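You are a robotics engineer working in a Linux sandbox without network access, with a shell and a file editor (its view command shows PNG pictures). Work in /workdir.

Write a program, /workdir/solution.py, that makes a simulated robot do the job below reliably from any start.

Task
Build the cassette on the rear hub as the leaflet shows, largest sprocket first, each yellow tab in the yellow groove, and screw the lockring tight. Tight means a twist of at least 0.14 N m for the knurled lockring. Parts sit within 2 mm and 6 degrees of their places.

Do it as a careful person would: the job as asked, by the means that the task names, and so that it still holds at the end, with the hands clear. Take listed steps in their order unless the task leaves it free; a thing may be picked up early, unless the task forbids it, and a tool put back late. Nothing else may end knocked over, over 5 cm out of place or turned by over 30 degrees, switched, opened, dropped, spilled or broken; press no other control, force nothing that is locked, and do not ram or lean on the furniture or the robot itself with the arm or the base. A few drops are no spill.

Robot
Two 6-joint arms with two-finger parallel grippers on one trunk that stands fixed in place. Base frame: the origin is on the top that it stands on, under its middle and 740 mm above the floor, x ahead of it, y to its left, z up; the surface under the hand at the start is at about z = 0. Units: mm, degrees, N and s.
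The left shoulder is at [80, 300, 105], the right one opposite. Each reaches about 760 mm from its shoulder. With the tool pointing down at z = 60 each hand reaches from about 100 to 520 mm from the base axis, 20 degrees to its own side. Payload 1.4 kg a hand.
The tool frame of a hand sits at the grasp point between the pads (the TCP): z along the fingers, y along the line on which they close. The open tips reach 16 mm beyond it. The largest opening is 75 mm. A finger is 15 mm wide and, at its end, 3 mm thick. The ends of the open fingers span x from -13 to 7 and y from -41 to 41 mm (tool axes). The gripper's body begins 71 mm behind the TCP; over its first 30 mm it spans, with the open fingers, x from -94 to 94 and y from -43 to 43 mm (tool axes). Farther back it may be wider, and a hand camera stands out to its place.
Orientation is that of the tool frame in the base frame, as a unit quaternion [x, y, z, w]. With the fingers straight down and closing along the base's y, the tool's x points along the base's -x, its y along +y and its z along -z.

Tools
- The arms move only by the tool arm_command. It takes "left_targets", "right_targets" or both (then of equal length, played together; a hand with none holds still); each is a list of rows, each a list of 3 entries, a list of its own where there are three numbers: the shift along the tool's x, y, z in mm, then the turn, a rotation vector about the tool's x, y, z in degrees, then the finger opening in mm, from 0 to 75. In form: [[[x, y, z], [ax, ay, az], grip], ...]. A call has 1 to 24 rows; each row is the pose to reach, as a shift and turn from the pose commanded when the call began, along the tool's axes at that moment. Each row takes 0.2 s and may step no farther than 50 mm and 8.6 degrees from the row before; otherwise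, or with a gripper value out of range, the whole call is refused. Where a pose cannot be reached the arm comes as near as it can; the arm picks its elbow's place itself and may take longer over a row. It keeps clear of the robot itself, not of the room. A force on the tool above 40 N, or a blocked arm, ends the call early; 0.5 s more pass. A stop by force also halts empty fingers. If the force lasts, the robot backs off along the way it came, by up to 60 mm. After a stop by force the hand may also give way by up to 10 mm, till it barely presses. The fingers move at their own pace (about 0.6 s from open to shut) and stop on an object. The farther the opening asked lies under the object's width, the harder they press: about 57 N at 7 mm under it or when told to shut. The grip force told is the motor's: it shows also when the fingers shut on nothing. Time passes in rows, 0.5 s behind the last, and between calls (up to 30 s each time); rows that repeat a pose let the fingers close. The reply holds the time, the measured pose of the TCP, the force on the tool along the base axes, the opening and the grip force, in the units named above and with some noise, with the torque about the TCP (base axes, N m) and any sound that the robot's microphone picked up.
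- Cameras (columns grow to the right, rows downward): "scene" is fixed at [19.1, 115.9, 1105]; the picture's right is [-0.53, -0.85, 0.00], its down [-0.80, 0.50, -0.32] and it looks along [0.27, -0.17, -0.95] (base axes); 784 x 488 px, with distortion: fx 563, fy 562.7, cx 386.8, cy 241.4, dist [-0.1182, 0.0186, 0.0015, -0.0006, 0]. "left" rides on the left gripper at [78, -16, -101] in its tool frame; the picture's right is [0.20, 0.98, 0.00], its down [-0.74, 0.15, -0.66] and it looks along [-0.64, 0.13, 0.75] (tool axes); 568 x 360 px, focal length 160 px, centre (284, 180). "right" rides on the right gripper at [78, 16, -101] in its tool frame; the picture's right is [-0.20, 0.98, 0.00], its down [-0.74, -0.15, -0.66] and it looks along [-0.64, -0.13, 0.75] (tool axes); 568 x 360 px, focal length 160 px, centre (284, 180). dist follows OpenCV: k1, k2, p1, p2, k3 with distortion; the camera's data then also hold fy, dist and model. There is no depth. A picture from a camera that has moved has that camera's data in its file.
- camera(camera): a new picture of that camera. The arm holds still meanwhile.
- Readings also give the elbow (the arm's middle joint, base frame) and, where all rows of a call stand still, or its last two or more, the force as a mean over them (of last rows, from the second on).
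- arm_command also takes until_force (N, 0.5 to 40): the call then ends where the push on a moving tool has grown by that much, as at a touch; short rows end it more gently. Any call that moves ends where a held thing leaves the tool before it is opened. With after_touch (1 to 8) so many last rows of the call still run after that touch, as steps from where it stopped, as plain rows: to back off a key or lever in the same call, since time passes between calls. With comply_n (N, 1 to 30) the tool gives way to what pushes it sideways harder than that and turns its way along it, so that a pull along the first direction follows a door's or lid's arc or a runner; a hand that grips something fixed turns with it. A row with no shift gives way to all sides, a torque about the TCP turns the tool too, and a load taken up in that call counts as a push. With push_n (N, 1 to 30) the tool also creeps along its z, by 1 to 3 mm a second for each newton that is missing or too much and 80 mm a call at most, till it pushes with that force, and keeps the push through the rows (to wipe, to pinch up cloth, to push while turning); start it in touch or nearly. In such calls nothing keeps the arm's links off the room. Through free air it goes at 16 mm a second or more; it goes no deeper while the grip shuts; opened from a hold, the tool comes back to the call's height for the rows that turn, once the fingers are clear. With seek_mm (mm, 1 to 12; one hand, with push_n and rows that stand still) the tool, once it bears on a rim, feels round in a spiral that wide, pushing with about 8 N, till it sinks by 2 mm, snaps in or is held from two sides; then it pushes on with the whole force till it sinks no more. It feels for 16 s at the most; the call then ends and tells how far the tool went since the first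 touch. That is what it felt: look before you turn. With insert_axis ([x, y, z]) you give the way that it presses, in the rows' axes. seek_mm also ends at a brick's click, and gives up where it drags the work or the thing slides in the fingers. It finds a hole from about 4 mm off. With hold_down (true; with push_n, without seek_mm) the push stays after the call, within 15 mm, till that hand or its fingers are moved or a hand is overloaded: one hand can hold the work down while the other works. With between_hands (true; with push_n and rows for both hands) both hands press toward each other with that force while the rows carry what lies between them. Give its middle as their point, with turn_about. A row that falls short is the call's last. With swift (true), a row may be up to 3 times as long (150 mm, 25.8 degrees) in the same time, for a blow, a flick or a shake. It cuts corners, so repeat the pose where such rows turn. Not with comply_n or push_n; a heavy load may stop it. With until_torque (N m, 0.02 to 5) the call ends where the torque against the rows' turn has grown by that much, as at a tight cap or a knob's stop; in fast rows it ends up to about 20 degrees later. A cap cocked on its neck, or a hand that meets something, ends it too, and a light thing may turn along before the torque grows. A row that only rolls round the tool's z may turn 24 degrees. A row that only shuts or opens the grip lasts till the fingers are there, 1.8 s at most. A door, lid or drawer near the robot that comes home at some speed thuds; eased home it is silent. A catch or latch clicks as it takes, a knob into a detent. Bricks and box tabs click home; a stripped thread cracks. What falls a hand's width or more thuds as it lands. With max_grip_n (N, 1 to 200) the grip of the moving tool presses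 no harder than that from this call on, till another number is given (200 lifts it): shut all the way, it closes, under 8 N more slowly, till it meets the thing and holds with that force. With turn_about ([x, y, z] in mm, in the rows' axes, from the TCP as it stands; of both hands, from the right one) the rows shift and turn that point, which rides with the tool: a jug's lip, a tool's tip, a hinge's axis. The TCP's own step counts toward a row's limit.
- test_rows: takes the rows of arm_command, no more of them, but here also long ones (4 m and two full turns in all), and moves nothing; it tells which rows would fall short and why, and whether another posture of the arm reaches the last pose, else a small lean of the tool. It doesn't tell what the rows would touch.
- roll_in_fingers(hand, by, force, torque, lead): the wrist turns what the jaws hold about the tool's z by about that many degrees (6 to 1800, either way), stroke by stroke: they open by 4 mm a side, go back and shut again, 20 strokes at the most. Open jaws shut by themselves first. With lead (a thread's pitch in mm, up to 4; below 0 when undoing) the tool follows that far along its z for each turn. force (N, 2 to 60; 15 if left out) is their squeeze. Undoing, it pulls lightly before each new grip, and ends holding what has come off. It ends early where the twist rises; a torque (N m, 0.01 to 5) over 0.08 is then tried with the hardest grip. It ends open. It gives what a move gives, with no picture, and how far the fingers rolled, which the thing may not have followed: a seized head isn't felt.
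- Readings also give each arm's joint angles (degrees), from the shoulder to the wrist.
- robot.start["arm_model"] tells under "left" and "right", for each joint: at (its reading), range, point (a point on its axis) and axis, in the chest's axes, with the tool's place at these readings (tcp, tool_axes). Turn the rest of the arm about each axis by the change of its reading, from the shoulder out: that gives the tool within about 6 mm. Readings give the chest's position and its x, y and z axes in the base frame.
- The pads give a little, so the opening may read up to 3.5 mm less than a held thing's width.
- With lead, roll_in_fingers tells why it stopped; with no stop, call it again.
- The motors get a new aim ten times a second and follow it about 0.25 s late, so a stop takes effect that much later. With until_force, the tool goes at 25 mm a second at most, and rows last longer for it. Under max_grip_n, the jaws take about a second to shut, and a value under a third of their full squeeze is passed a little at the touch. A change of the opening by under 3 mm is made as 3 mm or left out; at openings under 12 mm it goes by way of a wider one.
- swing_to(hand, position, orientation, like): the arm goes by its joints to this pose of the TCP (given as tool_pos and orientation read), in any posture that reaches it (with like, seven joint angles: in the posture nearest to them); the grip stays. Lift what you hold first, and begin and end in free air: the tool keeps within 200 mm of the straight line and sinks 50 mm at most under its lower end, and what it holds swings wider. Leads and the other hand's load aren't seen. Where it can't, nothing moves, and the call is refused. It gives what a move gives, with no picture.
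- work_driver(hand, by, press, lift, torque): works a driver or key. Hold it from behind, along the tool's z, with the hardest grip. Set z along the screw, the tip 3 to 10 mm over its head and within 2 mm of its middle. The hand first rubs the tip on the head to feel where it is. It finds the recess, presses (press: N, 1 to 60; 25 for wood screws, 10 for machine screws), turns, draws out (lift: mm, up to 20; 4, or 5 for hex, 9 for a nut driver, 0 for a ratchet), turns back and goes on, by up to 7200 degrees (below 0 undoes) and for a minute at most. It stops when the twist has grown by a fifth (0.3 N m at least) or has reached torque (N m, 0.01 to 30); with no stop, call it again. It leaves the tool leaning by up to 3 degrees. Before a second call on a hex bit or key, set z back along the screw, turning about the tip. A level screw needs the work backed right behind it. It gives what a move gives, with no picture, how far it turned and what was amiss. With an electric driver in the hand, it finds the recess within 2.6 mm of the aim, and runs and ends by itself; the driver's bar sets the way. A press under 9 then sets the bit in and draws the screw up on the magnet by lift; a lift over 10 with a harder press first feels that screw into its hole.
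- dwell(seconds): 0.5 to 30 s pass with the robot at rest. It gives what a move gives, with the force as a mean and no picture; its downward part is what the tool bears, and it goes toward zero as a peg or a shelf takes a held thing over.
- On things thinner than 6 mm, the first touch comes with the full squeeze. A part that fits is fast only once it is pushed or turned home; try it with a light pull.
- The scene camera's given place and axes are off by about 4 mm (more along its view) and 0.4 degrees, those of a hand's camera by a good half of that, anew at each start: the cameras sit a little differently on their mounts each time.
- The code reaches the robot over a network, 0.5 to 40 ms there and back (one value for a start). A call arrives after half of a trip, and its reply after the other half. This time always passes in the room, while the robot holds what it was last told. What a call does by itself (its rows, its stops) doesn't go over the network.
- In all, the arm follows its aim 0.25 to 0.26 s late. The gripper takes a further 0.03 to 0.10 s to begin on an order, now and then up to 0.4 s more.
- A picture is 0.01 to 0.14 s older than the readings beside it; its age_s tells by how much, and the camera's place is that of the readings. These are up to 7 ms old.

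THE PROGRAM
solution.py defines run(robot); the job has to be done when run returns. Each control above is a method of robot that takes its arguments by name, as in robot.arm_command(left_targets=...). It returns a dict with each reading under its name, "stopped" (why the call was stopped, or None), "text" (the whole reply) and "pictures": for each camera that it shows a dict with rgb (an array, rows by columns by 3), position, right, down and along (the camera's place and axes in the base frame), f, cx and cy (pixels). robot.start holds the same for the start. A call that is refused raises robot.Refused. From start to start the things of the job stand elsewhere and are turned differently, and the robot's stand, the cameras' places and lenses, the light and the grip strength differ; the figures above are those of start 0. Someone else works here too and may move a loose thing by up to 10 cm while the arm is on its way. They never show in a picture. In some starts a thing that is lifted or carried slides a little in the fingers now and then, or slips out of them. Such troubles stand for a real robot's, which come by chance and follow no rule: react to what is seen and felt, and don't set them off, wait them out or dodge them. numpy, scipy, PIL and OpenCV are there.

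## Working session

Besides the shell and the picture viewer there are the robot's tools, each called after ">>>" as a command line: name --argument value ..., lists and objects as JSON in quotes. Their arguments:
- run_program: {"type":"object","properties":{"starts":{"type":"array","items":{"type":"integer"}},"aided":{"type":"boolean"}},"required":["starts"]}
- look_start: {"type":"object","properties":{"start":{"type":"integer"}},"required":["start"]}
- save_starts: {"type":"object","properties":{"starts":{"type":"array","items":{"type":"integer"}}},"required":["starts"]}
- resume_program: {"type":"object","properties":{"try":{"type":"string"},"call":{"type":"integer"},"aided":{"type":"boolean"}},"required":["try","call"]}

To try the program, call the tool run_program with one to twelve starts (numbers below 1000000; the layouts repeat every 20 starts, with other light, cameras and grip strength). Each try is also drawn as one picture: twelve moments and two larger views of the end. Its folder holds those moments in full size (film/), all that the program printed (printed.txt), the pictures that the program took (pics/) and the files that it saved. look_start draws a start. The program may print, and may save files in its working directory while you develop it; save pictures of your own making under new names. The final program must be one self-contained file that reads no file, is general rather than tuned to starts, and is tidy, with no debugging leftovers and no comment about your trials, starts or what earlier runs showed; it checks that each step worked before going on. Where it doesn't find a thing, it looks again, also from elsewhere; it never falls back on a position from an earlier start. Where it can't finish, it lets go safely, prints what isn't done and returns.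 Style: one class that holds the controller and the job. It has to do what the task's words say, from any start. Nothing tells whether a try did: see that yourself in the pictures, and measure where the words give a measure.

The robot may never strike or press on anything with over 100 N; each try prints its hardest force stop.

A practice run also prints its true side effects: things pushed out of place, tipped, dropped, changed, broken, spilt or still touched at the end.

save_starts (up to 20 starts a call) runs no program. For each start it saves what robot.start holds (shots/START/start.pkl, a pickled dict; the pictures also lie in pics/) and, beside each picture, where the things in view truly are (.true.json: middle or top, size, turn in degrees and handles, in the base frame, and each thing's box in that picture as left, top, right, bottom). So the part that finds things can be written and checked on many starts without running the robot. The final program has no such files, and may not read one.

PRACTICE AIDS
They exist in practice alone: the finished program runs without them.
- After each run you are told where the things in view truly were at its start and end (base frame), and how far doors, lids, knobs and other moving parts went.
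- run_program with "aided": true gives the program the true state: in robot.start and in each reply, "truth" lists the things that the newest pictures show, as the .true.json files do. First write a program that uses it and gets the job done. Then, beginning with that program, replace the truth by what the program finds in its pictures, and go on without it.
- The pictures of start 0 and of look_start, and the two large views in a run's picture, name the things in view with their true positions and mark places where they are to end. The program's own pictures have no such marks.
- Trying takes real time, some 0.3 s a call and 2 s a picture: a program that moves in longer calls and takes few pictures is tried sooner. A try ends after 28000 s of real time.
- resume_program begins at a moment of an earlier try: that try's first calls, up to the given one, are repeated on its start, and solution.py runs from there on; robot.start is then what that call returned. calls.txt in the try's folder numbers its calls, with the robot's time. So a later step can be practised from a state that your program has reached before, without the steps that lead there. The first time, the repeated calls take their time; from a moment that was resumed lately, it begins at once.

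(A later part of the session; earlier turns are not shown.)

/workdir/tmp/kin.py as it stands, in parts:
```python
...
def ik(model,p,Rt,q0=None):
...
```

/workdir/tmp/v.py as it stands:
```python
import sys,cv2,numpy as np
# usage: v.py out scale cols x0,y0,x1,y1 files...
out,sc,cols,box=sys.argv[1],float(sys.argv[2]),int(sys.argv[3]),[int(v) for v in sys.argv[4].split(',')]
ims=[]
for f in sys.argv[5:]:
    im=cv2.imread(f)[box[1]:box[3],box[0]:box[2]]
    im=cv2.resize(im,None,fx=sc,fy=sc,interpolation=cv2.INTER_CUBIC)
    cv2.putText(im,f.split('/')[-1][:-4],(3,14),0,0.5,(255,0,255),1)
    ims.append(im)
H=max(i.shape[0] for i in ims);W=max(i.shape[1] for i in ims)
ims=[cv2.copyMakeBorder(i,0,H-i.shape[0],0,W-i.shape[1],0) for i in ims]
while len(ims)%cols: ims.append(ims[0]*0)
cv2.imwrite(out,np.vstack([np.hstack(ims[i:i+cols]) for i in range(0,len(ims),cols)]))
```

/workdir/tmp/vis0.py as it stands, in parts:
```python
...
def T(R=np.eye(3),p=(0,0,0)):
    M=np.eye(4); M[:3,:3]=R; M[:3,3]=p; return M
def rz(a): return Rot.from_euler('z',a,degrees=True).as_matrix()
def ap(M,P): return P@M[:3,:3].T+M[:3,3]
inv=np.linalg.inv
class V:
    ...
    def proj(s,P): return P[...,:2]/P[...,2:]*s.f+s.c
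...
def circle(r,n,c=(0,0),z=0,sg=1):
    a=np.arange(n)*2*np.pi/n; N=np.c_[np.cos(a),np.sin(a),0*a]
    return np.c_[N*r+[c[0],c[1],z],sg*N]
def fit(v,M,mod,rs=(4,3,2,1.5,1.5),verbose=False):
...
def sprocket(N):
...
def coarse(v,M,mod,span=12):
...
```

View /workdir/tmp/a.png

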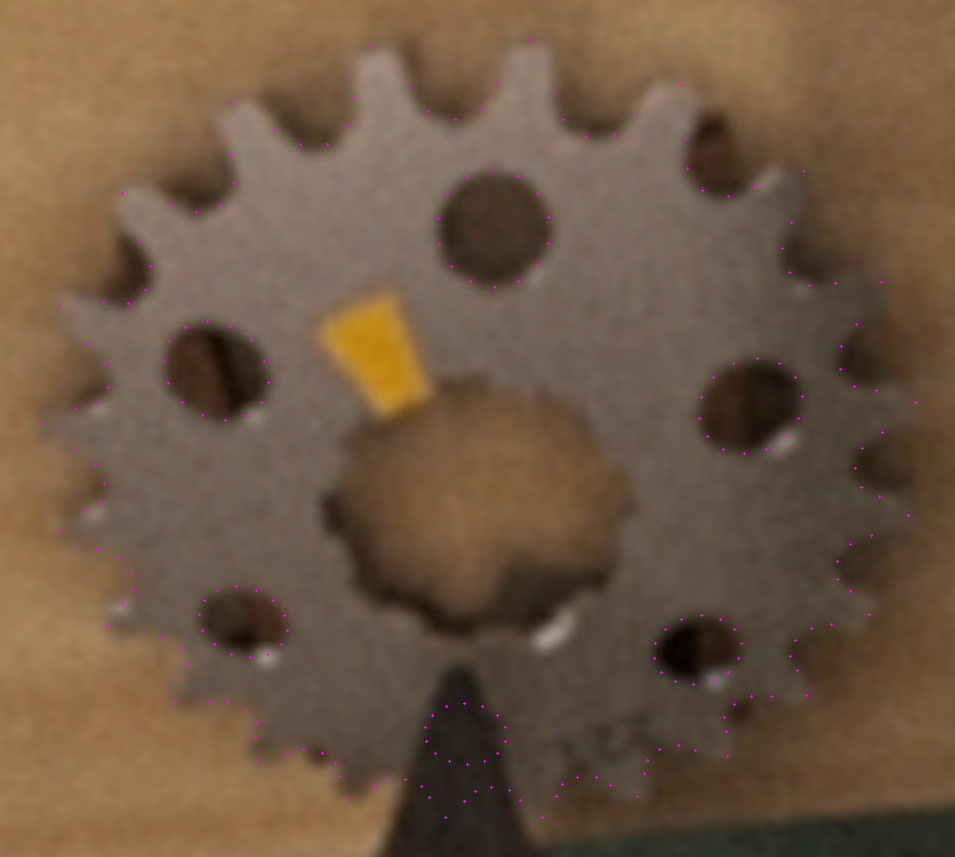

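```bash
cd /workdir; cat > tmp/t3.py <<'E'
import sys,pickle; sys.path.insert(0,'tmp')
from kin import *
import matplotlib
E
python3 tmp/t3.py; cat > tmp/t3.py <<'E'
import sys,pickle; sys.path.insert(0,'tmp')
from kin import *
np.set_printoptions(suppress=True,linewidth=200)
m=pickle.load(open('shots/3/start.pkl','rb'))['arm_model']['right']
log=pickle.load(open('runs/003_start3/log.pkl','rb'))
last=None
for p,R,r,pic in log[:66]:
    qc,e=ik(m,p,R); qr,e2=ik(m,np.array(r['right_tool_pos']),Rot.from_quat(r['right_orientation']).as_matrix())
    q=np.array(r['right_joint angles'])[[0,1,3,4,5,6]]
    print('c-r',(qc-qr).round(2),'dq',(qr-(qr if last is None else last)).round(2), 'ik-read',(qr-q).round(1)); last=qr
E
python3 tmp/t3.py
```

```text
c-r [-0.15  0.94  0.08 -0.47  0.33 -0.18] dq [0. 0. 0. 0. 0. 0.] ik-read [ 0.   0.  -0.1  0.1  0.  -0. ]
c-r [-0.14  0.99 -0.28 -0.17  0.33 -0.18] dq [ 0.    0.17  0.02 -0.19  0.    0.  ] ik-read [ 0.   0.  -0.1  0.1  0.  -0. ]
c-r [-0.14  0.97 -0.72  0.06  0.44 -0.18] dq [-0.    0.24  0.1  -0.11 -0.11  0.  ] ik-read [ 0.   0.1  0.  -0.  -0.1 -0. ]
c-r [-0.14  0.77 -0.76  0.2   0.31 -0.28] dq [ 0.    0.43 -0.3  -0.02  0.13  0.11] ik-read [ 0.  -0.  -0.1 -0.   0.   0.1]
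c-r [-0.1   0.87 -0.98  0.43  0.44 -0.26] dq [-0.03  0.13 -0.12 -0.12 -0.12 -0.02] ik-read [-0.  -0.1  0.1 -0.2 -0.1  0.1]
c-r [-0.11  0.71 -0.87  0.59  0.45 -0.15] dq [ 0.02  0.61 -0.8   0.08 -0.01 -0.1 ] ik-read [-0.1  0.   0.  -0.1 -0.1 -0. ]
c-r [-0.12  0.79 -0.78  0.54  0.32 -0.27] dq [ 0.02  0.38 -0.78  0.28  0.13  0.12] ik-read [ 0.  -0.1  0.1 -0.1  0.   0.1]
c-r [-0.13  0.31 -0.01  0.25  0.45 -0.17] dq [ 0.    0.02 -0.07  0.06 -0.12 -0.1 ] ik-read [-0.1 -0.1  0.1 -0.  -0.1 -0. ]
c-r [-0.12 -0.17  0.47 -0.09  0.32 -0.26] dq [-0.02  0.03  0.21  0.1   0.13  0.08] ik-read [ 0.   0.1 -0.   0.1  0.   0.1]
c-r [-0.12 -0.47  0.36 -0.25  0.3  -0.26] dq [-0.    0.07  0.45  0.05  0.01 -0.01] ik-read [ 0.   0.1 -0.1  0.1  0.1  0.1]
c-r [-0.1  -0.63  0.32 -0.18  0.42 -0.25] dq [-0.02 -0.06  0.37 -0.18 -0.11 -0.01] ik-read [-0.  -0.  -0.   0.  -0.1  0.1]
c-r [-0.03 -0.81  0.62 -0.3   0.43 -0.18] dq [-0.07 -0.05  0.05  0.   -0.01 -0.07] ik-read [-0.1  0.   0.  -0.1 -0.1 -0. ]
c-r [-0.11 -1.    0.62 -0.45  0.3  -0.25] dq [ 0.07 -0.04  0.34  0.04  0.13  0.06] ik-read [-0.   0.1 -0.   0.1  0.1  0. ]
c-r [-0.16 -1.16  0.7  -0.49  0.29 -0.29] dq [ 0.04 -0.3   0.59 -0.18  0.01  0.04] ik-read [ 0.  -0.  -0.  -0.   0.1  0.1]
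c-r [-0.14 -1.16  0.67 -0.46  0.29 -0.28] dq [-0.02 -0.45  0.69 -0.25 -0.   -0.02] ik-read [ 0.   0.  -0.   0.   0.1  0.1]
c-r [-0.1  -0.97  0.73 -0.59  0.3  -0.24] dq [-0.05 -0.64  0.6  -0.08 -0.01 -0.05] ik-read [-0.   0.  -0.   0.1  0.1  0. ]
c-r [-0.09 -0.56  0.05 -0.33  0.3  -0.23] dq [ 0.    0.03  0.02 -0.05  0.    0.  ] ik-read [-0.   0.  -0.1  0.   0.1  0. ]
c-r [-0.11 -0.11 -0.63 -0.09  0.3  -0.25] dq [ 0.03  0.    0.02 -0.02  0.    0.03] ik-read [-0.   0.  -0.1  0.1  0.1  0. ]
c-r [-0.    0.37 -0.54  0.15  0.46 -0.04] dq [-0.11 -0.02 -0.76 -0.02 -0.16 -0.2 ] ik-read [-0.1  0.  -0.1  0.1 -0.1 -0.2]
c-r [ 0.1   0.34 -0.49  0.12  0.47  0.06] dq [ 0.04  0.02 -0.05  0.03  0.01  0.04] ik-read [-0.1  0.  -0.1  0.1 -0.1 -0.1]
c-r [ 0.08  0.3  -0.44  0.12  0.47  0.04] dq [ 0.16  0.04 -0.04 -0.    0.03  0.15] ik-read [-0.   0.1 -0.   0.1 -0.1  0. ]
c-r [ 0.1   0.39 -0.53  0.24  0.37  0.18] dq [ 0.13 -0.1   0.1  -0.12  0.12  0.  ] ik-read [ 0.  -0.   0.1 -0.   0.1  0. ]
c-r [ 0.18  0.37 -0.5   0.22  0.39  0.26] dq [ 0.06  0.02 -0.03  0.01  0.01  0.06] ik-read [-0.  -0.   0.  -0.   0.1 -0. ]
c-r [ 0.37  0.34 -0.48  0.23  0.42  0.44] dq [ 0.1   0.02 -0.01 -0.01  0.02  0.1 ] ik-read [ 0.1  0.   0.  -0.   0.1  0.1]
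c-r [ 0.34  0.34 -0.47  0.22  0.42  0.53] dq [ 0.31 -0.01 -0.01  0.02  0.04  0.19] ik-read [-0.   0.   0.  -0.   0.   0.1]
c-r [ 0.13  0.35 -0.45  0.19  0.39  0.33] dq [-0.07 -0.   -0.02  0.02 -0.01 -0.07] ik-read [-0.   0.  -0.   0.   0.1  0. ]
c-r [-0.03  0.28 -0.37  0.18  0.35  0.05] dq [-0.12  0.07 -0.09  0.01 -0.01 -0.01] ik-read [-0.   0.1 -0.1  0.   0.1  0. ]
c-r [-0.11  0.29 -0.32  0.12  0.33 -0.14] dq [-0.07 -0.01 -0.05  0.06 -0.    0.05] ik-read [ 0.   0.1 -0.1  0.1  0.1  0.1]
c-r [-0.19  0.3  -0.33  0.12  0.31 -0.22] dq [-0.06  0.   -0.    0.   -0.01 -0.06] ik-read [ 0.1  0.1 -0.1  0.1  0.1  0.1]
c-r [-0.19  0.31 -0.4   0.18  0.31 -0.22] dq [-0.14 -0.01  0.06 -0.05 -0.02 -0.14] ik-read [ 0.   0.1  0.   0.   0.1 -0. ]
c-r [-0.26  0.29 -0.37  0.17  0.3  -0.29] dq [-0.07  0.02 -0.04  0.01 -0.01 -0.07] ik-read [-0.1  0.1 -0.   0.1  0.1 -0.1]
c-r [-0.27  0.28 -0.32  0.14  0.29 -0.41] dq [-0.28  0.03 -0.07  0.04 -0.04 -0.16] ik-read [-0.   0.1 -0.1  0.1  0.  -0.1]
c-r [-0.27  0.34 -0.46  0.21  0.17 -0.4 ] dq [-0.28 -0.05  0.12 -0.07  0.07 -0.29] ik-read [-0.  -0.   0.   0.   0.1 -0.1]
c-r [-0.16  0.27 -0.34  0.16  0.19 -0.29] dq [-0.4   0.09 -0.15  0.07 -0.07 -0.39] ik-read [-0.   0.1 -0.1  0.1  0.  -0.1]
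c-r [ 0.05  0.29 -0.3   0.1   0.23 -0.08] dq [ 0.07 -0.04 -0.01  0.05  0.01  0.07] ik-read [-0.   0.  -0.1  0.   0.  -0.1]
c-r [ 0.24  0.34 -0.42  0.16  0.38  0.1 ] dq [ 0.09 -0.06  0.14 -0.08 -0.1   0.1 ] ik-read [-0.  -0.1 -0.  -0.  -0.1  0. ]
c-r [ 0.35  0.32 -0.34  0.11  0.41  0.31] dq [ 0.18  0.01 -0.05  0.05  0.02  0.06] ik-read [-0.1  0.1 -0.1  0.  -0.  -0. ]
c-r [ 0.33  0.29 -0.52  0.32  0.4   0.3 ] dq [ 0.01 -0.    0.   -0.    0.    0.01] ik-read [-0.1 -0.   0.   0.  -0.   0. ]
c-r [ 0.32  0.31 -0.7   0.47  0.4   0.28] dq [ 0.01 -0.06 -0.    0.06  0.    0.01] ik-read [-0.  -0.   0.  -0.1 -0.   0. ]
c-r [ 0.32  0.2  -0.73  0.51  0.4   0.28] dq [ 0.    0.08 -0.15  0.18  0.    0.  ] ik-read [-0.   0.1 -0.   0.1 -0.   0. ]
c-r [ 0.31  0.13 -0.48  0.2   0.4   0.39] dq [ 0.01  0.03 -0.43  0.52 -0.   -0.11] ik-read [-0.   0.1 -0.1  0.1 -0.  -0.1]
c-r [ 0.29  0.11 -0.46  0.32  0.4   0.37] dq [ 0.02 -0.04 -0.38  0.3  -0.    0.02] ik-read [-0.   0.1 -0.   0.1 -0.  -0.1]
c-r [ 0.3   0.17 -0.62  0.42  0.4   0.38] dq [-0.   -0.12 -0.21  0.33 -0.   -0.  ] ik-read [-0.  -0.1  0.1  0.  -0.  -0.1]
c-r [ 0.3   0.21 -0.22 -0.02  0.4   0.38] dq [ 0.    0.02 -0.03  0.01  0.    0.  ] ik-read [-0.  -0.   0.   0.  -0.  -0.1]
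c-r [ 0.29  0.22  0.19 -0.45  0.4   0.37] dq [ 0.    0.05 -0.05  0.    0.    0.  ] ik-read [-0.   0.  -0.   0.  -0.  -0.1]
c-r [ 0.24  0.2   0.4  -0.28  0.29  0.33] dq [ 0.05  0.06 -0.02 -0.38  0.11  0.04] ik-read [ 0.  -0.  -0.   0.   0.1 -0. ]
c-r [ 0.23  0.23  0.59 -0.51  0.29  0.32] dq [ 0.01 -0.   -0.02  0.02  0.    0.01] ik-read [ 0.1 -0.  -0.1  0.1  0.1 -0. ]
c-r [ 0.24  0.33  0.5  -0.39  0.29  0.33] dq [-0.02 -0.06  0.28 -0.33 -0.01 -0.01] ik-read [ 0.  -0.1  0.  -0.1  0.1 -0. ]
c-r [ 0.23  0.39  0.32 -0.27  0.29  0.32] dq [ 0.01 -0.02  0.36 -0.33  0.    0.01] ik-read [-0.1 -0.1  0.1 -0.1  0.1 -0. ]
c-r [ 0.23  0.45  0.46 -0.36  0.29  0.32] dq [ 0.    0.01  0.21 -0.34 -0.    0.  ] ik-read [ 0.  -0.1  0.1 -0.   0.1 -0. ]
c-r [ 0.31  0.41  0.7  -0.56  0.3   0.28] dq [-0.08  0.11  0.11 -0.22 -0.    0.04] ik-read [-0.   0.  -0.1  0.1  0.1  0. ]
c-r [ 0.2   0.44  0.63 -0.41  0.29  0.29] dq [ 0.11  0.05  0.41 -0.57  0.01 -0.01] ik-read [-0.   0.1  0.   0.1 -0.   0. ]
c-r [ 0.22  0.36  0.25 -0.06  0.29  0.3 ] dq [-0.01  0.    0.04  0.07  0.   -0.02] ik-read [-0.   0.1 -0.1  0.   0.1 -0. ]
c-r [ 0.2   0.33 -0.16  0.38  0.29  0.29] dq [ 0.01 -0.05  0.07 -0.02  0.    0.01] ik-read [-0.  0.  0.  0. -0.  0.]
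c-r [ 0.22  0.33 -0.61  0.48  0.28  0.31] dq [-0.02 -0.08  0.1   0.33  0.01 -0.02] ik-read [-0.  -0.1  0.1 -0.1  0.1 -0. ]
c-r [ 0.21  0.32 -0.54  0.43  0.35  0.72] dq [-0.1   0.02 -0.07  0.06 -0.08  0.48] ik-read [-0. -0.  0. -0. -0. -0.]
c-r [ 0.04  0.25 -0.49  0.45  0.23  0.64] dq [ 0.06  0.07 -0.05 -0.02  0.09  0.98] ik-read [ 0.   0.  -0.  -0.   0.1  0. ]
c-r [ 0.05  0.23 -0.45  0.44  0.27  0.72] dq [-0.11  0.02 -0.03  0.01 -0.05  0.81] ik-read [ 0.   0.1 -0.1 -0.   0.  -0. ]
c-r [ 0.06  0.23 -0.44  0.42  0.26  0.35] dq [-0.12 -0.01 -0.    0.01 -0.01  1.26] ik-read [-0.   0.  -0.1 -0.  -0.1  0. ]
c-r [-0.03  0.34 -0.6   0.24  0.16 -0.38] dq [ 0.19 -0.1   0.15  0.18  0.12 -0.16] ik-read [-0.  -0.1  0.1 -0.1  0.   0.1]
c-r [ 0.28  0.32 -0.6   0.26  0.27 -0.5 ] dq [-0.2   0.02 -0.01 -0.01 -0.08 -0.77] ik-read [-0.  -0.   0.1 -0.1  0.1 -0. ]
c-r [ 0.24  0.21 -0.45  0.11  0.11 -0.61] dq [ 0.15  0.11 -0.15  0.15  0.18 -0.79] ik-read [ 0.   0.1 -0.1  0.1  0.   0. ]
c-r [ 0.19  0.24 -0.43  0.06  0.1  -0.28] dq [ 0.16 -0.04 -0.02  0.05  0.02 -1.22] ik-read [-0.   0.  -0.1  0.1  0.1 -0. ]
c-r [ 0.31  0.23 -0.43  0.07  0.19 -0.36] dq [-0.01  0.01  0.01 -0.02 -0.07 -0.81] ik-read [-0.   0.  -0.1  0.  -0.  -0. ]
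c-r [ 0.39  0.3  -0.47  0.15  0.17 -0.47] dq [ 0.02 -0.08  0.05 -0.08  0.04 -0.79] ik-read [ 0. -0. -0. -0.  0. -0.]
c-r [ 0.16  0.2  -0.33 -0.01  0.05  0.5 ] dq [ 0.01  0.11 -0.16  0.16  0.08  0.81] ik-read [ 0.   0.1 -0.2  0.1  0.  -0. ]Traceback (most recent call last):
  File "/workdir/tmp/t3.py", line 3, in <module>
    import matplotlib
ModuleNotFoundError: No module named 'matplotlib'
```

```bash
cd /workdir; cat > tmp/t4.py <<'E'
import sys,pickle; sys.path.insert(0,'tmp')
from vis0 import *
np.set_printoptions(suppress=True,linewidth=200)
out=[]
for i in range(20):
    d=pickle.load(open(f'shots/{i}/start.pkl','rb'))
    row=[]
    for h in ('left','right'):
        v=V(d['pictures'][h]); H=T(Rot.from_quat(d[h+'_orientation']).as_matrix(),d[h+'_tool_pos']); C=inv(H)@v.T
        if i<3: print(h,C[:3].round(4).tolist())
        for sy in (-1,1):
            u=v.proj(ap(inv(C),np.array([0,sy*39,16.]))); c=u.round().astype(int)
            im=cv2.resize(v.rgb[c[1]-14:c[1]+14,c[0]-14:c[0]+14],None,fx=5,fy=5,interpolation=cv2.INTER_CUBIC)
            cv2.circle(im,tuple(((u-c+14.5)*5).astype(int)),2,(255,0,255),-1); row.append(im)
    out.append(np.hstack(row))
cv2.imwrite('tmp/a.png',np.hstack([np.vstack(out[:6]),np.vstack(out[6:12])])[:,:,::-1])
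E
python3 tmp/t4.py; P=runs/003_start3/pics; ls $P/*.png | tail -5;  python3 tmp/v.py tmp/b.png 3 2 170,110,410,280 $(ls $P/*.png | tail -4)
```

```text
left [[0.2046, -0.7371, -0.6441, 78.6564], [0.9788, 0.1566, 0.1318, -15.3533], [0.0037, -0.6574, 0.7535, -100.7101]]
right [[-0.2014, -0.7388, -0.6431, 78.6773], [0.9795, -0.1509, -0.1333, 17.056], [0.0015, -0.6568, 0.754, -100.8405]]
left [[0.2032, -0.7376, -0.6439, 78.6508], [0.9791, 0.153, 0.1337, -15.4537], [-0.0001, -0.6576, 0.7533, -100.3799]]
right [[-0.2033, -0.7381, -0.6434, 78.1083], [0.9791, -0.1544, -0.1323, 17.5656], [-0.0017, -0.6568, 0.754, -101.0156]]
left [[0.2039, -0.7381, -0.6431, 78.9583], [0.979, 0.1537, 0.134, -15.6562], [-0.0001, -0.657, 0.7539, -100.7729]]
right [[-0.2002, -0.7383, -0.6441, 79.2156], [0.9797, -0.1512, -0.1313, 16.3995], [-0.0004, -0.6574, 0.7536, -100.4728]]
runs/003_start3/pics/100_right.png
runs/003_start3/pics/102_right.png
runs/003_start3/pics/105_right.png
runs/003_start3/pics/107_right.png
runs/003_start3/pics/109_right.png
```

View /workdir/tmp/a.png

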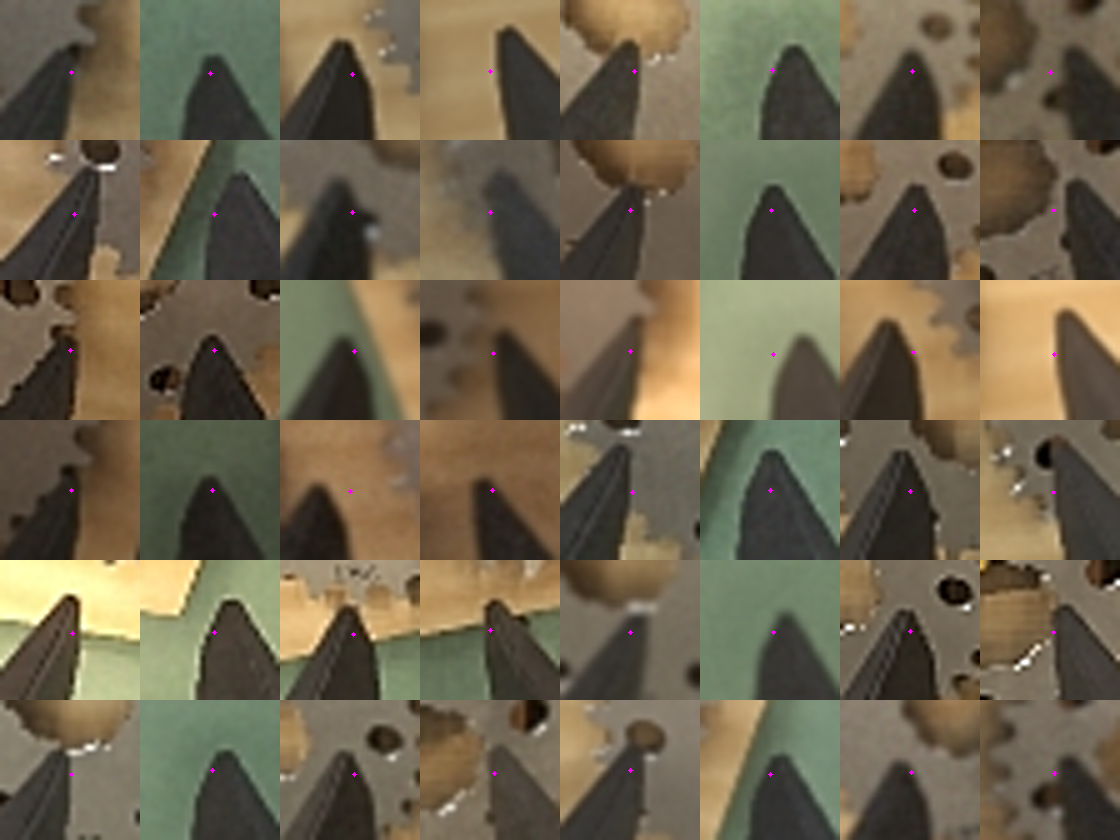

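View /workdir/tmp/b.png

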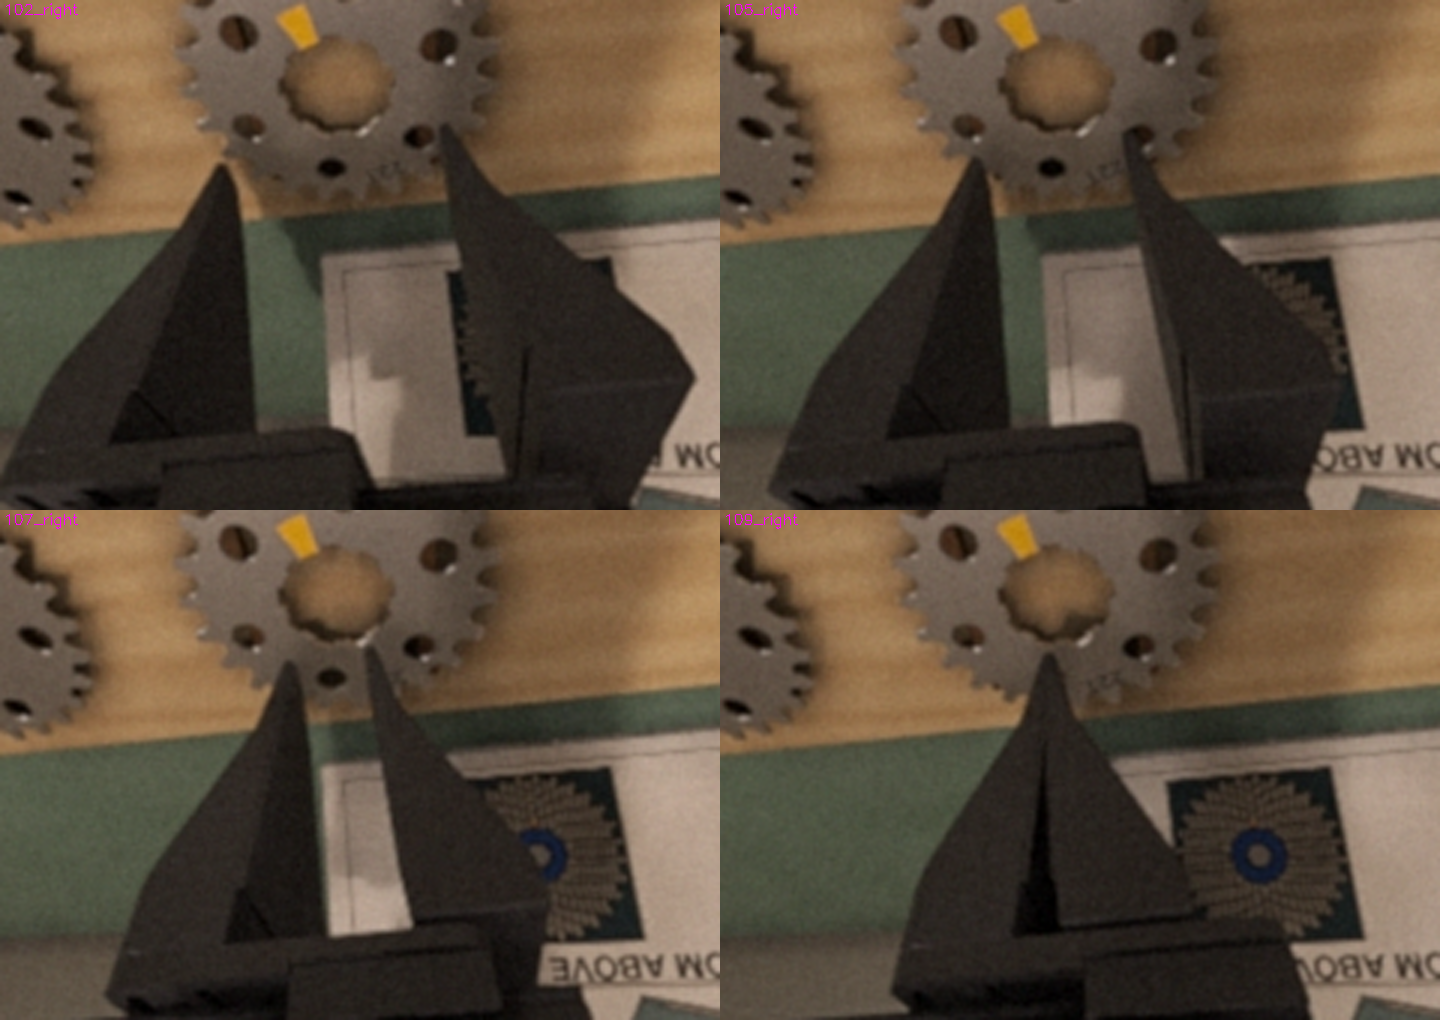

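```bash
cd /workdir; cat > tmp/lib1.py <<'E'
import pickle
from scipy.spatial.transform import Slerp
np.set_printoptions(suppress=True,linewidth=200,precision=2)
D=np.diag([-1.,1,-1])
def ry(a): return Rot.from_euler('y',a,degrees=True).as_matrix()
def rx(a): return Rot.from_euler('x',a,degrees=True).as_matrix()
def ori(yaw=0,lean=0): return rz(yaw)@ry(-lean)@D
def rvec(R): return cv2.Rodrigues(np.ascontiguousarray(R))[0].ravel()
def rmat(v): return cv2.Rodrigues(np.array(v,float))[0]
IDX=[0,1,3,4,5,6]
class X:
    def __init__(s,robot):
        s.r=robot; s.last=robot.start; s.log=[]; s.m={}; s.qc={}; s.grip={}; s.kf={}; s.P={}; s.q={}
        for h in ('left','right'):
            m=robot.start['arm_model'][h]; ax=np.array(m['axis'])[IDX]
            c=np.array(robot.start['chest position'])*0+[0,0,105]
            s.m[h]=dict(ax=ax/np.linalg.norm(ax,axis=1)[:,None],pt=np.array(m['point'])[IDX]+c,at=np.array(m['at'])[IDX],rng=np.array(m['range'])[IDX],T=T(Rot.from_matrix(np.array(m['tool_axes']).T).as_matrix(),m['tcp']+c))
            s.grip[h]=75; s.q[h]=s.readq(h); s.qc[h]=s.q[h].copy()
            s.kf[h]=np.c_[np.zeros(6),[.3,.9,.65,.45,.4,.55]]; s.P[h]=np.array([np.diag([.3**2,.15**2])]*6)
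    def fk(s,h,q,jac=False):
        m=s.m[h]; M=np.eye(4); A=[];Pp=[]
        for a,p,d in zip(m['ax'],m['pt'],np.radians(q-m['at'])):
            A.append(M[:3,:3]@a); Pp.append(ap(M,p)); R=rmat(a*d); M=M@T(R,p-R@p)
        M=M@m['T']
        if jac: A=np.array(A); return M,np.vstack([np.cross(A,M[:3,3]-np.array(Pp)).T,A.T])
        return M
    def ik(s,h,G,q=None):
        q=(s.q[h] if q is None else q).copy(); W=np.array([1,1,1,200,200,200.]); r=s.m[h]['rng']
        for i in range(40):
            M,J=s.fk(h,q,True); e=np.r_[G[:3,3]-M[:3,3],rvec(G[:3,:3]@M[:3,:3].T)]*W
            if np.linalg.norm(e)<.01: break
            J=J*W[:,None]; q=np.clip(q+np.degrees(np.linalg.solve(J.T@J+10*np.eye(6),J.T@e)).clip(-20,20),r[:,0]+1,r[:,1]-1)
        return q,np.linalg.norm(e)
    def pose(s,h): return T(Rot.from_quat(s.last[h+'_orientation']).as_matrix(),s.last[h+'_tool_pos'])
    def readq(s,h): return s.ik(h,s.pose(h),np.array(s.last[h+'_joint angles'])[IDX])[0]
    def go(s,h,G,grip=None,step=30,astep=7,hold=0,free=True,comp=True,tag='',quiet=False,**kw):
        if grip is not None: s.grip[h]=grip
        q0=s.q[h]; M0=s.fk(h,q0); rv=rvec(M0[:3,:3].T@G[:3,:3]); d=G[:3,3]-M0[:3,3]
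        n=int(min(22-hold,max(1,np.ceil(np.linalg.norm(d)/step),np.ceil(np.degrees(np.linalg.norm(rv))/astep))))
        ts=list(np.arange(1,n+1)/n)
        if np.linalg.norm(d)/n>6: ts=ts[:-1]+[1-.35/n,1-.1/n,1]
        q=q0; C0=inv(s.fk(h,s.qc[h])); rows=[]; lag=s.qc[h]-q0; bias,b=s.kf[h].T; ref=q0.copy(); dirn=np.zeros(6)
        for t in ts:
            q,e=s.ik(h,T(M0[:3,:3]@rmat(rv*t),M0[:3,3]+d*t),q)
            mv=abs(q-ref)>.06; dirn[mv]=np.sign(q-ref)[mv]; ref[mv]=q[mv]
            if comp: lag=np.where(dirn!=0,bias+b*dirn,lag)
            C=C0@s.fk(h,q+lag); rows.append([C[:3,3].tolist(),np.degrees(rvec(C[:3,:3])).tolist(),s.grip[h]])
        if e>1: print('UNREACHABLE',e)
        rows+=[rows[-1]]*hold
        s.last=s.r.arm_command(**{h+'_targets':rows},**kw); s.qc[h]=q+lag; s.q[h]=q1=s.readq(h)
        if s.last['stopped']: s.qc[h]=q1.copy()
        elif free:
            for i in range(6):
                P=s.P[h][i]; P+=np.diag([.03**2+(.002*np.linalg.norm(d))**2,(.0004*np.linalg.norm(d))**2])
                if dirn[i]*(q1[i]-q0[i])>.15:
                    H=np.array([1,dirn[i]]); K=P@H/(H@P@H+(.15 if np.linalg.norm(d)<20 else .3)**2); s.kf[h][i]+=K*(s.qc[h][i]-q1[i]-H@s.kf[h][i]); P-=np.outer(K,H@P)
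        M=s.pose(h)
        if not quiet: print(tag,h[0],G[:3,3].round(1),'err',(M[:3,3]-G[:3,3]).round(1),np.degrees(rvec(M[:3,:3]@G[:3,:3].T)).round(1),'F',s.last[h+'_ft_force'],'w',s.last[h+'_width'],s.last[h+'_finger_force'],s.last['stopped'] or '')
        return s.last
    def settle(s,h,G,n=4,tol=.4,**kw):
        for i in range(n):
            s.go(h,G,quiet=True,**kw); M=s.pose(h); e=np.linalg.norm(M[:3,3]-G[:3,3]); a=np.degrees(np.linalg.norm(rvec(M[:3,:3]@G[:3,:3].T)))
            if e<tol and a<.4: break
        print('settle',h[0],G[:3,3].round(1),i+1,round(e,2),round(a,2))
    def pic(s,c,tag=''):
        r=s.r.camera(camera=c); p=r['pictures'][c]
        s.log.append(dict(tag=tag,c=c,pic=p,truth=r.get('truth'),H={h:s.pose(h) for h in s.m},w={h:s.last[h+'_width'] for h in s.m})); pickle.dump(s.log,open('log.pkl','wb'))
        return V(p)
    def see(s,h,W,N,E=np.eye(4),span=9):
        v=s.pic(h,'see%d'%N); mod=sprocket(N); M=inv(v.T)@inv(E)@W
        if span: M=coarse(v,M,mod,span)
        M,e=fit(v,M,mod); E=W@inv(v.T@M); tp=s.pose(h)[:3,3]
        print('see',N,'true-read',ap(E,tp)-tp,np.degrees(rvec(E[:3,:3])),round(e,2))
        return E
    def truth(s,name):
        t=s.last['truth']; t=t['things'] if isinstance(t,dict) else t
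        return [(x['centre'],x['yaw'],x['tilt']) for x in t if x['name'].startswith(name)]
E
cat tmp/vis0.py tmp/lib1.py > solution.py; cat >> solution.py <<'E'
def run(robot):
    x=X(robot); h='right'
    print(str(robot.start['truth'])[:300])
    W=T(rz(-73-90),(438,-310,18))
    def at(dx,dy,z,yaw=0,lean=0): return T(ori(17+yaw,lean),ap(T(rz(17),(438,-310,18+16)),np.array([dx,dy,z])))
    x.settle(h,at(10,0,25),grip=58)
    E=x.see(h,W,22)
    for dx in (-14,-6,-3,0,3):
        x.settle(h,inv(E)@at(dx,0,8)); E=x.see(h,W,22,E,0)
        x.settle(h,inv(E)@at(dx,0,5))
        for z in (2,0,-2,-4,-6,-9,-13): x.go(h,inv(E)@at(dx,0,z),step=2,free=False,tag='dx %d z %d'%(dx,z))
        E2=x.see(h,W,22,E,0); print('TIP true', (inv(at(0,0,0))@E2@x.pose(h))[:3,3])
        x.go(h,inv(E)@at(dx,0,8),step=4,free=False)
    print(x.kf[h].T)
E
```

```text
(no output)
```

>>> run_program --starts '[0]' --aided true

```text
start 0: the program ran to its end; ended at 77 s after 92 calls; force stops 0; side effects: none; picture: runs/004_start0/film.png
truly, at the start (base frame, mm): twenty eight tooth sprocket middle [425.0, 185.0, 17.0], turned -82.0 degrees; cassette spacer middle [226.0, 94.0, 17.0], turned -90.0 degrees; twenty six tooth sprocket middle [428.0, -448.0, 17.0], turned -104.0 degrees; cassette spacer middle [226.0, 19.0, 17.0], turned -90.0 degrees; twenty four tooth sprocket middle [435.0, 40.0, 17.0], turned -85.0 degrees; cassette spacer middle [226.0, -56.0, 17.0], turned -90.0 degrees; twenty two tooth sprocket middle [438.0, -310.0, 17.0], turned -73.0 degrees; cassette spacer middle [226.0, -131.0, 17.0], turned -90.0 degrees; twenty tooth sprocket middle [285.0, 200.0, 17.0], turned -99.0 degrees; cassette spacer middle [226.0, -206.0, 17.0], turned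 -90.0 degrees; eighteen tooth sprocket middle [295.0, -465.0, 17.0], turned -78.0 degrees; cassette spacer middle [226.0, -281.0, 17.0], turned -90.0 degrees; sixteen tooth sprocket middle [310.0, 85.0, 17.0], turned -96.0 degrees; cassette spacer middle [226.0, -356.0, 17.0], turned -90.0 degrees; fourteen tooth sprocket middle [320.0, -358.0, 17.0], turned -106.0 degrees; twelve tooth sprocket middle [320.0, -8.0, 18.0], turned -80.0 degrees
truly, at the end (base frame, mm): twenty eight tooth sprocket middle [425.0, 185.0, 17.0], turned -82.0 degrees; cassette spacer middle [226.0, 94.0, 17.0], turned -90.0 degrees; twenty six tooth sprocket middle [428.0, -448.0, 17.0], turned -104.0 degrees; cassette spacer middle [226.0, 19.0, 17.0], turned -90.0 degrees; twenty four tooth sprocket middle [435.0, 40.0, 17.0], turned -85.0 degrees; cassette spacer middle [226.0, -56.0, 17.0], turned -90.0 degrees; twenty two tooth sprocket middle [438.0, -310.0, 17.0], turned -73.0 degrees; cassette spacer middle [226.0, -131.0, 17.0], turned -90.0 degrees; twenty tooth sprocket middle [285.0, 200.0, 17.0], turned -99.0 degrees; cassette spacer middle [226.0, -206.0, 17.0], turned -90.0 degrees; cassette spacer middle [226.0, -281.0, 17.0], turned -90.0 degrees; sixteen tooth sprocket middle [310.0, 85.0, 17.0], turned -96.0 degrees; cassette spacer middle [226.0, -356.0, 17.0], turned -90.0 degrees; fourteen tooth sprocket middle [320.0, -358.0, 17.0], turned -106.0 degrees; twelve tooth sprocket middle [320.0, -8.0, 18.0], turned -80.0 degrees; knurled lockring middle [329.0, -265.0, 15.0], turned 86.0 degrees
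0.2 -0.1] F [2.3, -0.4, 7.1] w 58.1 0.2 
dx -3 z -13 r [ 432.  -309.8   23.9] err [-1.3 -0.2  9.6] [-0.1  0.2  0. ] F [2.0, 0.6, 7.0] w 58.1 0.1 
see 22 true-read [ 3.46 -0.85 -1.36] [1.67 3.53 0.35] 0.48
TIP true [3.92 0.31 1.86]
 r [ 430.8 -309.1   44.8] err [ 0.5  0.2 -1.2] [-0.1  0.2 -0.1] F [1.6, -0.4, -0.7] w 58.1 0.1 
settle r [ 433.7 -308.2   45. ] 4 0.53 0.16
see 22 true-read [ 4.41 -1.83 -3.37] [1.83 3.63 0.14] 0.27
settle r [ 433.8 -308.3   42.4] 2 0.33 0.3
dx 0 z 2 r [ 434.  -308.4   39.4] err [-0.5 -0.2  0.1] [ 0.1  0.4 -0.2] F [-0.7, 0.1, 1.0] w 58.1 0.0 
dx 0 z 0 r [ 434.1 -308.4   37.4] err [-0.3  0.6  1. ] [-0.2 -0.   0.2] F [1.5, -0.2, 0.2] w 58.1 0.1 
dx 0 z -2 r [ 434.2 -308.5   35.4] err [-1.8 -0.7 -0.9] [0.  0.2 0. ] F [0.2, 0.2, 0.5] w 58.1 0.1 
dx 0 z -4 r [ 434.3 -308.5   33.4] err [-0.1  0.8  0.9] [0.1 0.3 0.1] F [-1.0, -0.4, -0.6] w 58.1 0.0 
dx 0 z -6 r [ 434.5 -308.6   31.4] err [-0.2 -0.4  2.4] [ 0.   0.2 -0.1] F [1.2, 0.6, 1.6] w 58.1 0.1 
dx 0 z -9 r [ 434.7 -308.7   28.4] err [-0.3 -0.2  5.1] [ 0.   0.2 -0.1] F [0.9, 0.8, 4.6] w 58.1 0.2 
dx 0 z -13 r [ 434.9 -308.8   24.4] err [-0.5 -0.1  8.9] [ 0.   0.2 -0.1] F [2.4, 1.2, 8.3] w 58.1 0.1 
see 22 true-read [ 3.2   0.46 -1.47] [1.82 3.78 0.54] 0.46
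TIP true [-0.08  1.61  2.17]
 r [ 433.6 -308.2   45.4] err [ 0.   0.8 -1.3] [-0.1  0.1  0. ] F [0.5, -0.1, -0.6] w 58.1 0.0 
settle r [ 436.5 -307.3   45.5] 4 1.59 0.22
see 22 true-read [ 4.18 -1.55 -3.3 ] [1.83 3.44 0.25] 0.26
settle r [ 437.  -307.7   42.3] 3 0.37 0.22
dx 3 z 2 r [ 437.1 -307.8   39.3] err [-0.3  0.4  0.3] [0. 0. 0.] F [1.3, 0.2, 0.4] w 58.1 0.0 
dx 3 z 0 r [ 437.3 -307.9   37.3] err [-1. -1. -0.] [ 0.   0.2 -0.1] F [1.0, -0.4, 0.8] w 58.1 0.1 
dx 3 z -2 r [ 437.4 -307.9   35.3] err [-1.3  0.6  0.4] [0.1 0.3 0. ] F [0.1, -0.9, -0.1] w 58.1 0.1 
dx 3 z -4 r [ 437.5 -308.    33.3] err [-0.8 -0.3  0.5] [-0.   0.3 -0.2] F [-0.5, 0.5, 3.3] w 58.1 0.0 
dx 3 z -6 r [ 437.6 -308.1   31.3] err [-0.9 -0.4  2.5] [ 0.1  0.3 -0.1] F [-1.2, 0.4, 3.0] w 57.8 0.0 
dx 3 z -9 r [ 437.8 -308.2   28.3] err [-0.9  0.2  5.1] [-0.   0.3 -0.1] F [0.5, 0.7, 4.9] w 57.8 0.1 
dx 3 z -13 r [ 438.  -308.3   24.3] err [-1.   0.1  8.8] [-0.   0.3 -0.1] F [0.0, 0.5, 6.3] w 58.1 0.1 
see 22 true-read [ 3.72 -0.2  -1.46] [2.21 3.69 0.42] 0.26
TIP true [-3.07  0.73  2.36]
 r [ 436.8 -307.6   45.3] err [ 0.4  0.3 -1.3] [-0.   0.3  0.3] F [-0.2, -0.6, -1.4] w 58.1 0.1 
[[ 0.    0.03 -0.22  0.17  0.05 -0.05]
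 [ 0.15  0.78  0.4   0.23  0.18  0.32]]
```

```bash
cd /workdir; R=runs/004_start0; grep -E "TIP|z -13|z -6|see|settle" $R/printed.txt | cut -c1-150; ls $R/pics/*right.png;  python3 tmp/v.py tmp/b.png 4 3 220,100,350,200 $(ls $R/pics/*right.png | tail -9)
```

```text
settle r [ 447.6 -307.1   59. ] 4 1.0 0.21
see 22 true-read [ 3.57 -1.92 -3.17] [2.08 3.1  0.17] 0.25
settle r [ 421.8 -312.6   44. ] 4 2.07 0.42
see 22 true-read [ 4.48 -0.88 -2.3 ] [1.87 3.26 0.39] 0.47
settle r [ 420.2 -313.3   41.3] 4 1.35 0.09
dx -14 z -6 r [ 420.8 -313.6   30.3] err [-1.3 -0.1  3. ] [-0.   0.3 -0. ] F [-0.6, 0.1, 2.7] w 57.8 0.0 
dx -14 z -13 r [ 421.2 -313.8   23.4] err [-1.5  0.1  9.4] [-0.   0.3  0.1] F [0.9, 1.2, 8.6] w 57.8 0.0 
see 22 true-read [ 3.82  0.97 -1.53] [1.5  3.36 0.54] 0.51
TIP true [14.65  1.62  2.73]
settle r [ 427.7 -310.9   44.7] 4 1.54 0.39
see 22 true-read [ 3.97 -1.52 -3.67] [2.38 3.47 0.31] 0.3
settle r [ 428.5 -310.3   42.6] 4 1.13 0.35
dx -6 z -6 r [ 429.1 -310.8   31.6] err [0.4 0.3 2.7] [ 0.  -0.   0.1] F [2.2, -1.1, 4.9] w 57.8 0.2 
dx -6 z -13 r [ 429.5 -311.1   24.6] err [-0.1 -0.   9.1] [ 0.  -0.   0.1] F [1.9, -0.3, 8.3] w 57.8 0.1 
see 22 true-read [ 3.59 -0.83 -1.37] [1.97 3.94 0.43] 0.28
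TIP true [ 5.35 -0.38  1.67]
settle r [ 431.1 -309.3   45.7] 4 0.64 0.1
see 22 true-read [ 4.37 -1.82 -2.88] [2.12 3.43 0.34] 0.28
settle r [ 431.  -309.2   41.8] 4 0.78 0.29
dx -3 z -6 r [ 431.6 -309.6   30.9] err [-1.  -0.3  3.1] [-0.2  0.2  0. ] F [1.7, 1.1, 4.4] w 58.1 0.1 
dx -3 z -13 r [ 432.  -309.8   23.9] err [-1.3 -0.2  9.6] [-0.1  0.2  0. ] F [2.0, 0.6, 7.0] w 58.1 0.1 
see 22 true-read [ 3.46 -0.85 -1.36] [1.67 3.53 0.35] 0.48
TIP true [3.92 0.31 1.86]
settle r [ 433.7 -308.2   45. ] 4 0.53 0.16
see 22 true-read [ 4.41 -1.83 -3.37] [1.83 3.63 0.14] 0.27
settle r [ 433.8 -308.3   42.4] 2 0.33 0.3
dx 0 z -6 r [ 434.5 -308.6   31.4] err [-0.2 -0.4  2.4] [ 0.   0.2 -0.1] F [1.2, 0.6, 1.6] w 58.1 0.1 
dx 0 z -13 r [ 434.9 -308.8   24.4] err [-0.5 -0.1  8.9] [ 0.   0.2 -0.1] F [2.4, 1.2, 8.3] w 58.1 0.1 
see 22 true-read [ 3.2   0.46 -1.47] [1.82 3.78 0.54] 0.46
TIP true [-0.08  1.61  2.17]
settle r [ 436.5 -307.3   45.5] 4 1.59 0.22
see 22 true-read [ 4.18 -1.55 -3.3 ] [1.83 3.44 0.25] 0.26
settle r [ 437.  -307.7   42.3] 3 0.37 0.22
dx 3 z -6 r [ 437.6 -308.1   31.3] err [-0.9 -0.4  2.5] [ 0.1  0.3 -0.1] F [-1.2, 0.4, 3.0] w 57.8 0.0 
dx 3 z -13 r [ 438.  -308.3   24.3] err [-1.   0.1  8.8] [-0.   0.3 -0.1] F [0.0, 0.5, 6.3] w 58.1 0.1 
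see 22 true-read [ 3.72 -0.2  -1.46] [2.21 3.69 0.42] 0.26
TIP true [-3.07  0.73  2.36]
runs/004_start0/pics/000_right.png
runs/004_start0/pics/005_right.png
runs/004_start0/pics/011_right.png
runs/004_start0/pics/025_right.png
runs/004_start0/pics/032_right.png
runs/004_start0/pics/046_right.png
runs/004_start0/pics/052_right.png
runs/004_start0/pics/066_right.png
runs/004_start0/pics/073_right.png
runs/004_start0/pics/085_right.png
runs/004_start0/pics/091_right.png
runs/004_start0/pics/104_right.png
```

View /workdir/tmp/b.png

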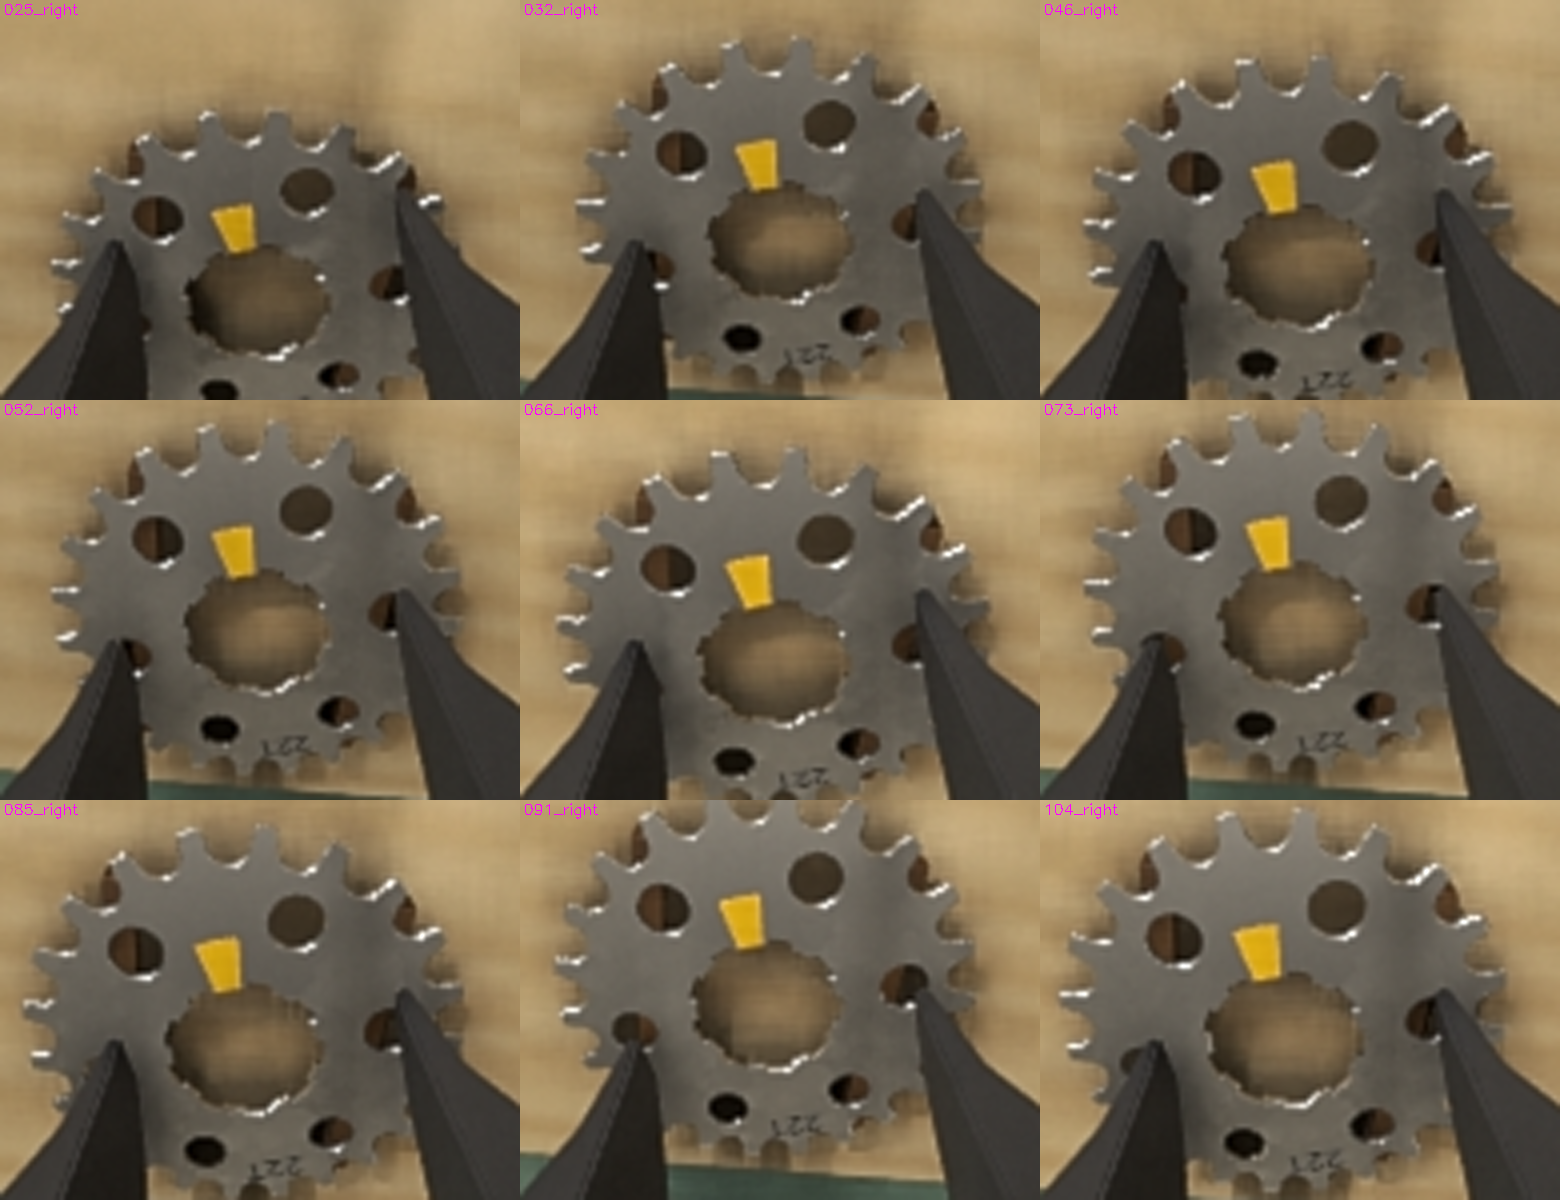

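```bash
cd /workdir; cat tmp/vis0.py tmp/lib1.py > solution.py; cat >> solution.py <<'E'
def run(robot):
    x=X(robot); h='right'
    W=T(rz(-73-90),(438,-310,18))
    def at(dx,dy,z,yaw=0,lean=0): return T(ori(17+yaw,lean),ap(T(rz(17),(438,-310,18+16)),np.array([dx,dy,z])))
    x.settle(h,at(10,0,25),grip=55)
    E=x.see(h,W,22)
    for dx in (6,8,11):
        x.settle(h,inv(E)@at(dx,1,8),n=2); E=x.see(h,W,22,E,0)
        x.settle(h,inv(E)@at(dx,1,5),n=2)
        for z in (0,-4,-9,-13): x.go(h,inv(E)@at(dx,1,z),step=2,free=False,tag='dx %d z %d'%(dx,z),quiet=z>-13)
        E2=x.see(h,W,22,E,0); print('TIP true', (inv(at(0,0,0))@E2@x.pose(h))[:3,3])
        x.go(h,inv(E)@at(dx,1,8),step=4,free=False,quiet=True)
    x.go(h,inv(E)@at(8,0,8),grip=0,hold=5)
    for dy in (0,31):
        x.settle(h,inv(E)@at(8,dy,5),n=2)
        for z in (0,-4,-9,-13,-18): x.go(h,inv(E)@at(8,dy,z),step=2,free=False,tag='dy %d z %d'%(dy,z),quiet=z>-13)
        E2=x.see(h,W,22,E,0); print('TIP true', (inv(at(0,0,0))@E2@x.pose(h))[:3,3])
        x.go(h,inv(E)@at(8,dy,8),step=4,free=False,quiet=True)
E
```

```text
(no output)
```

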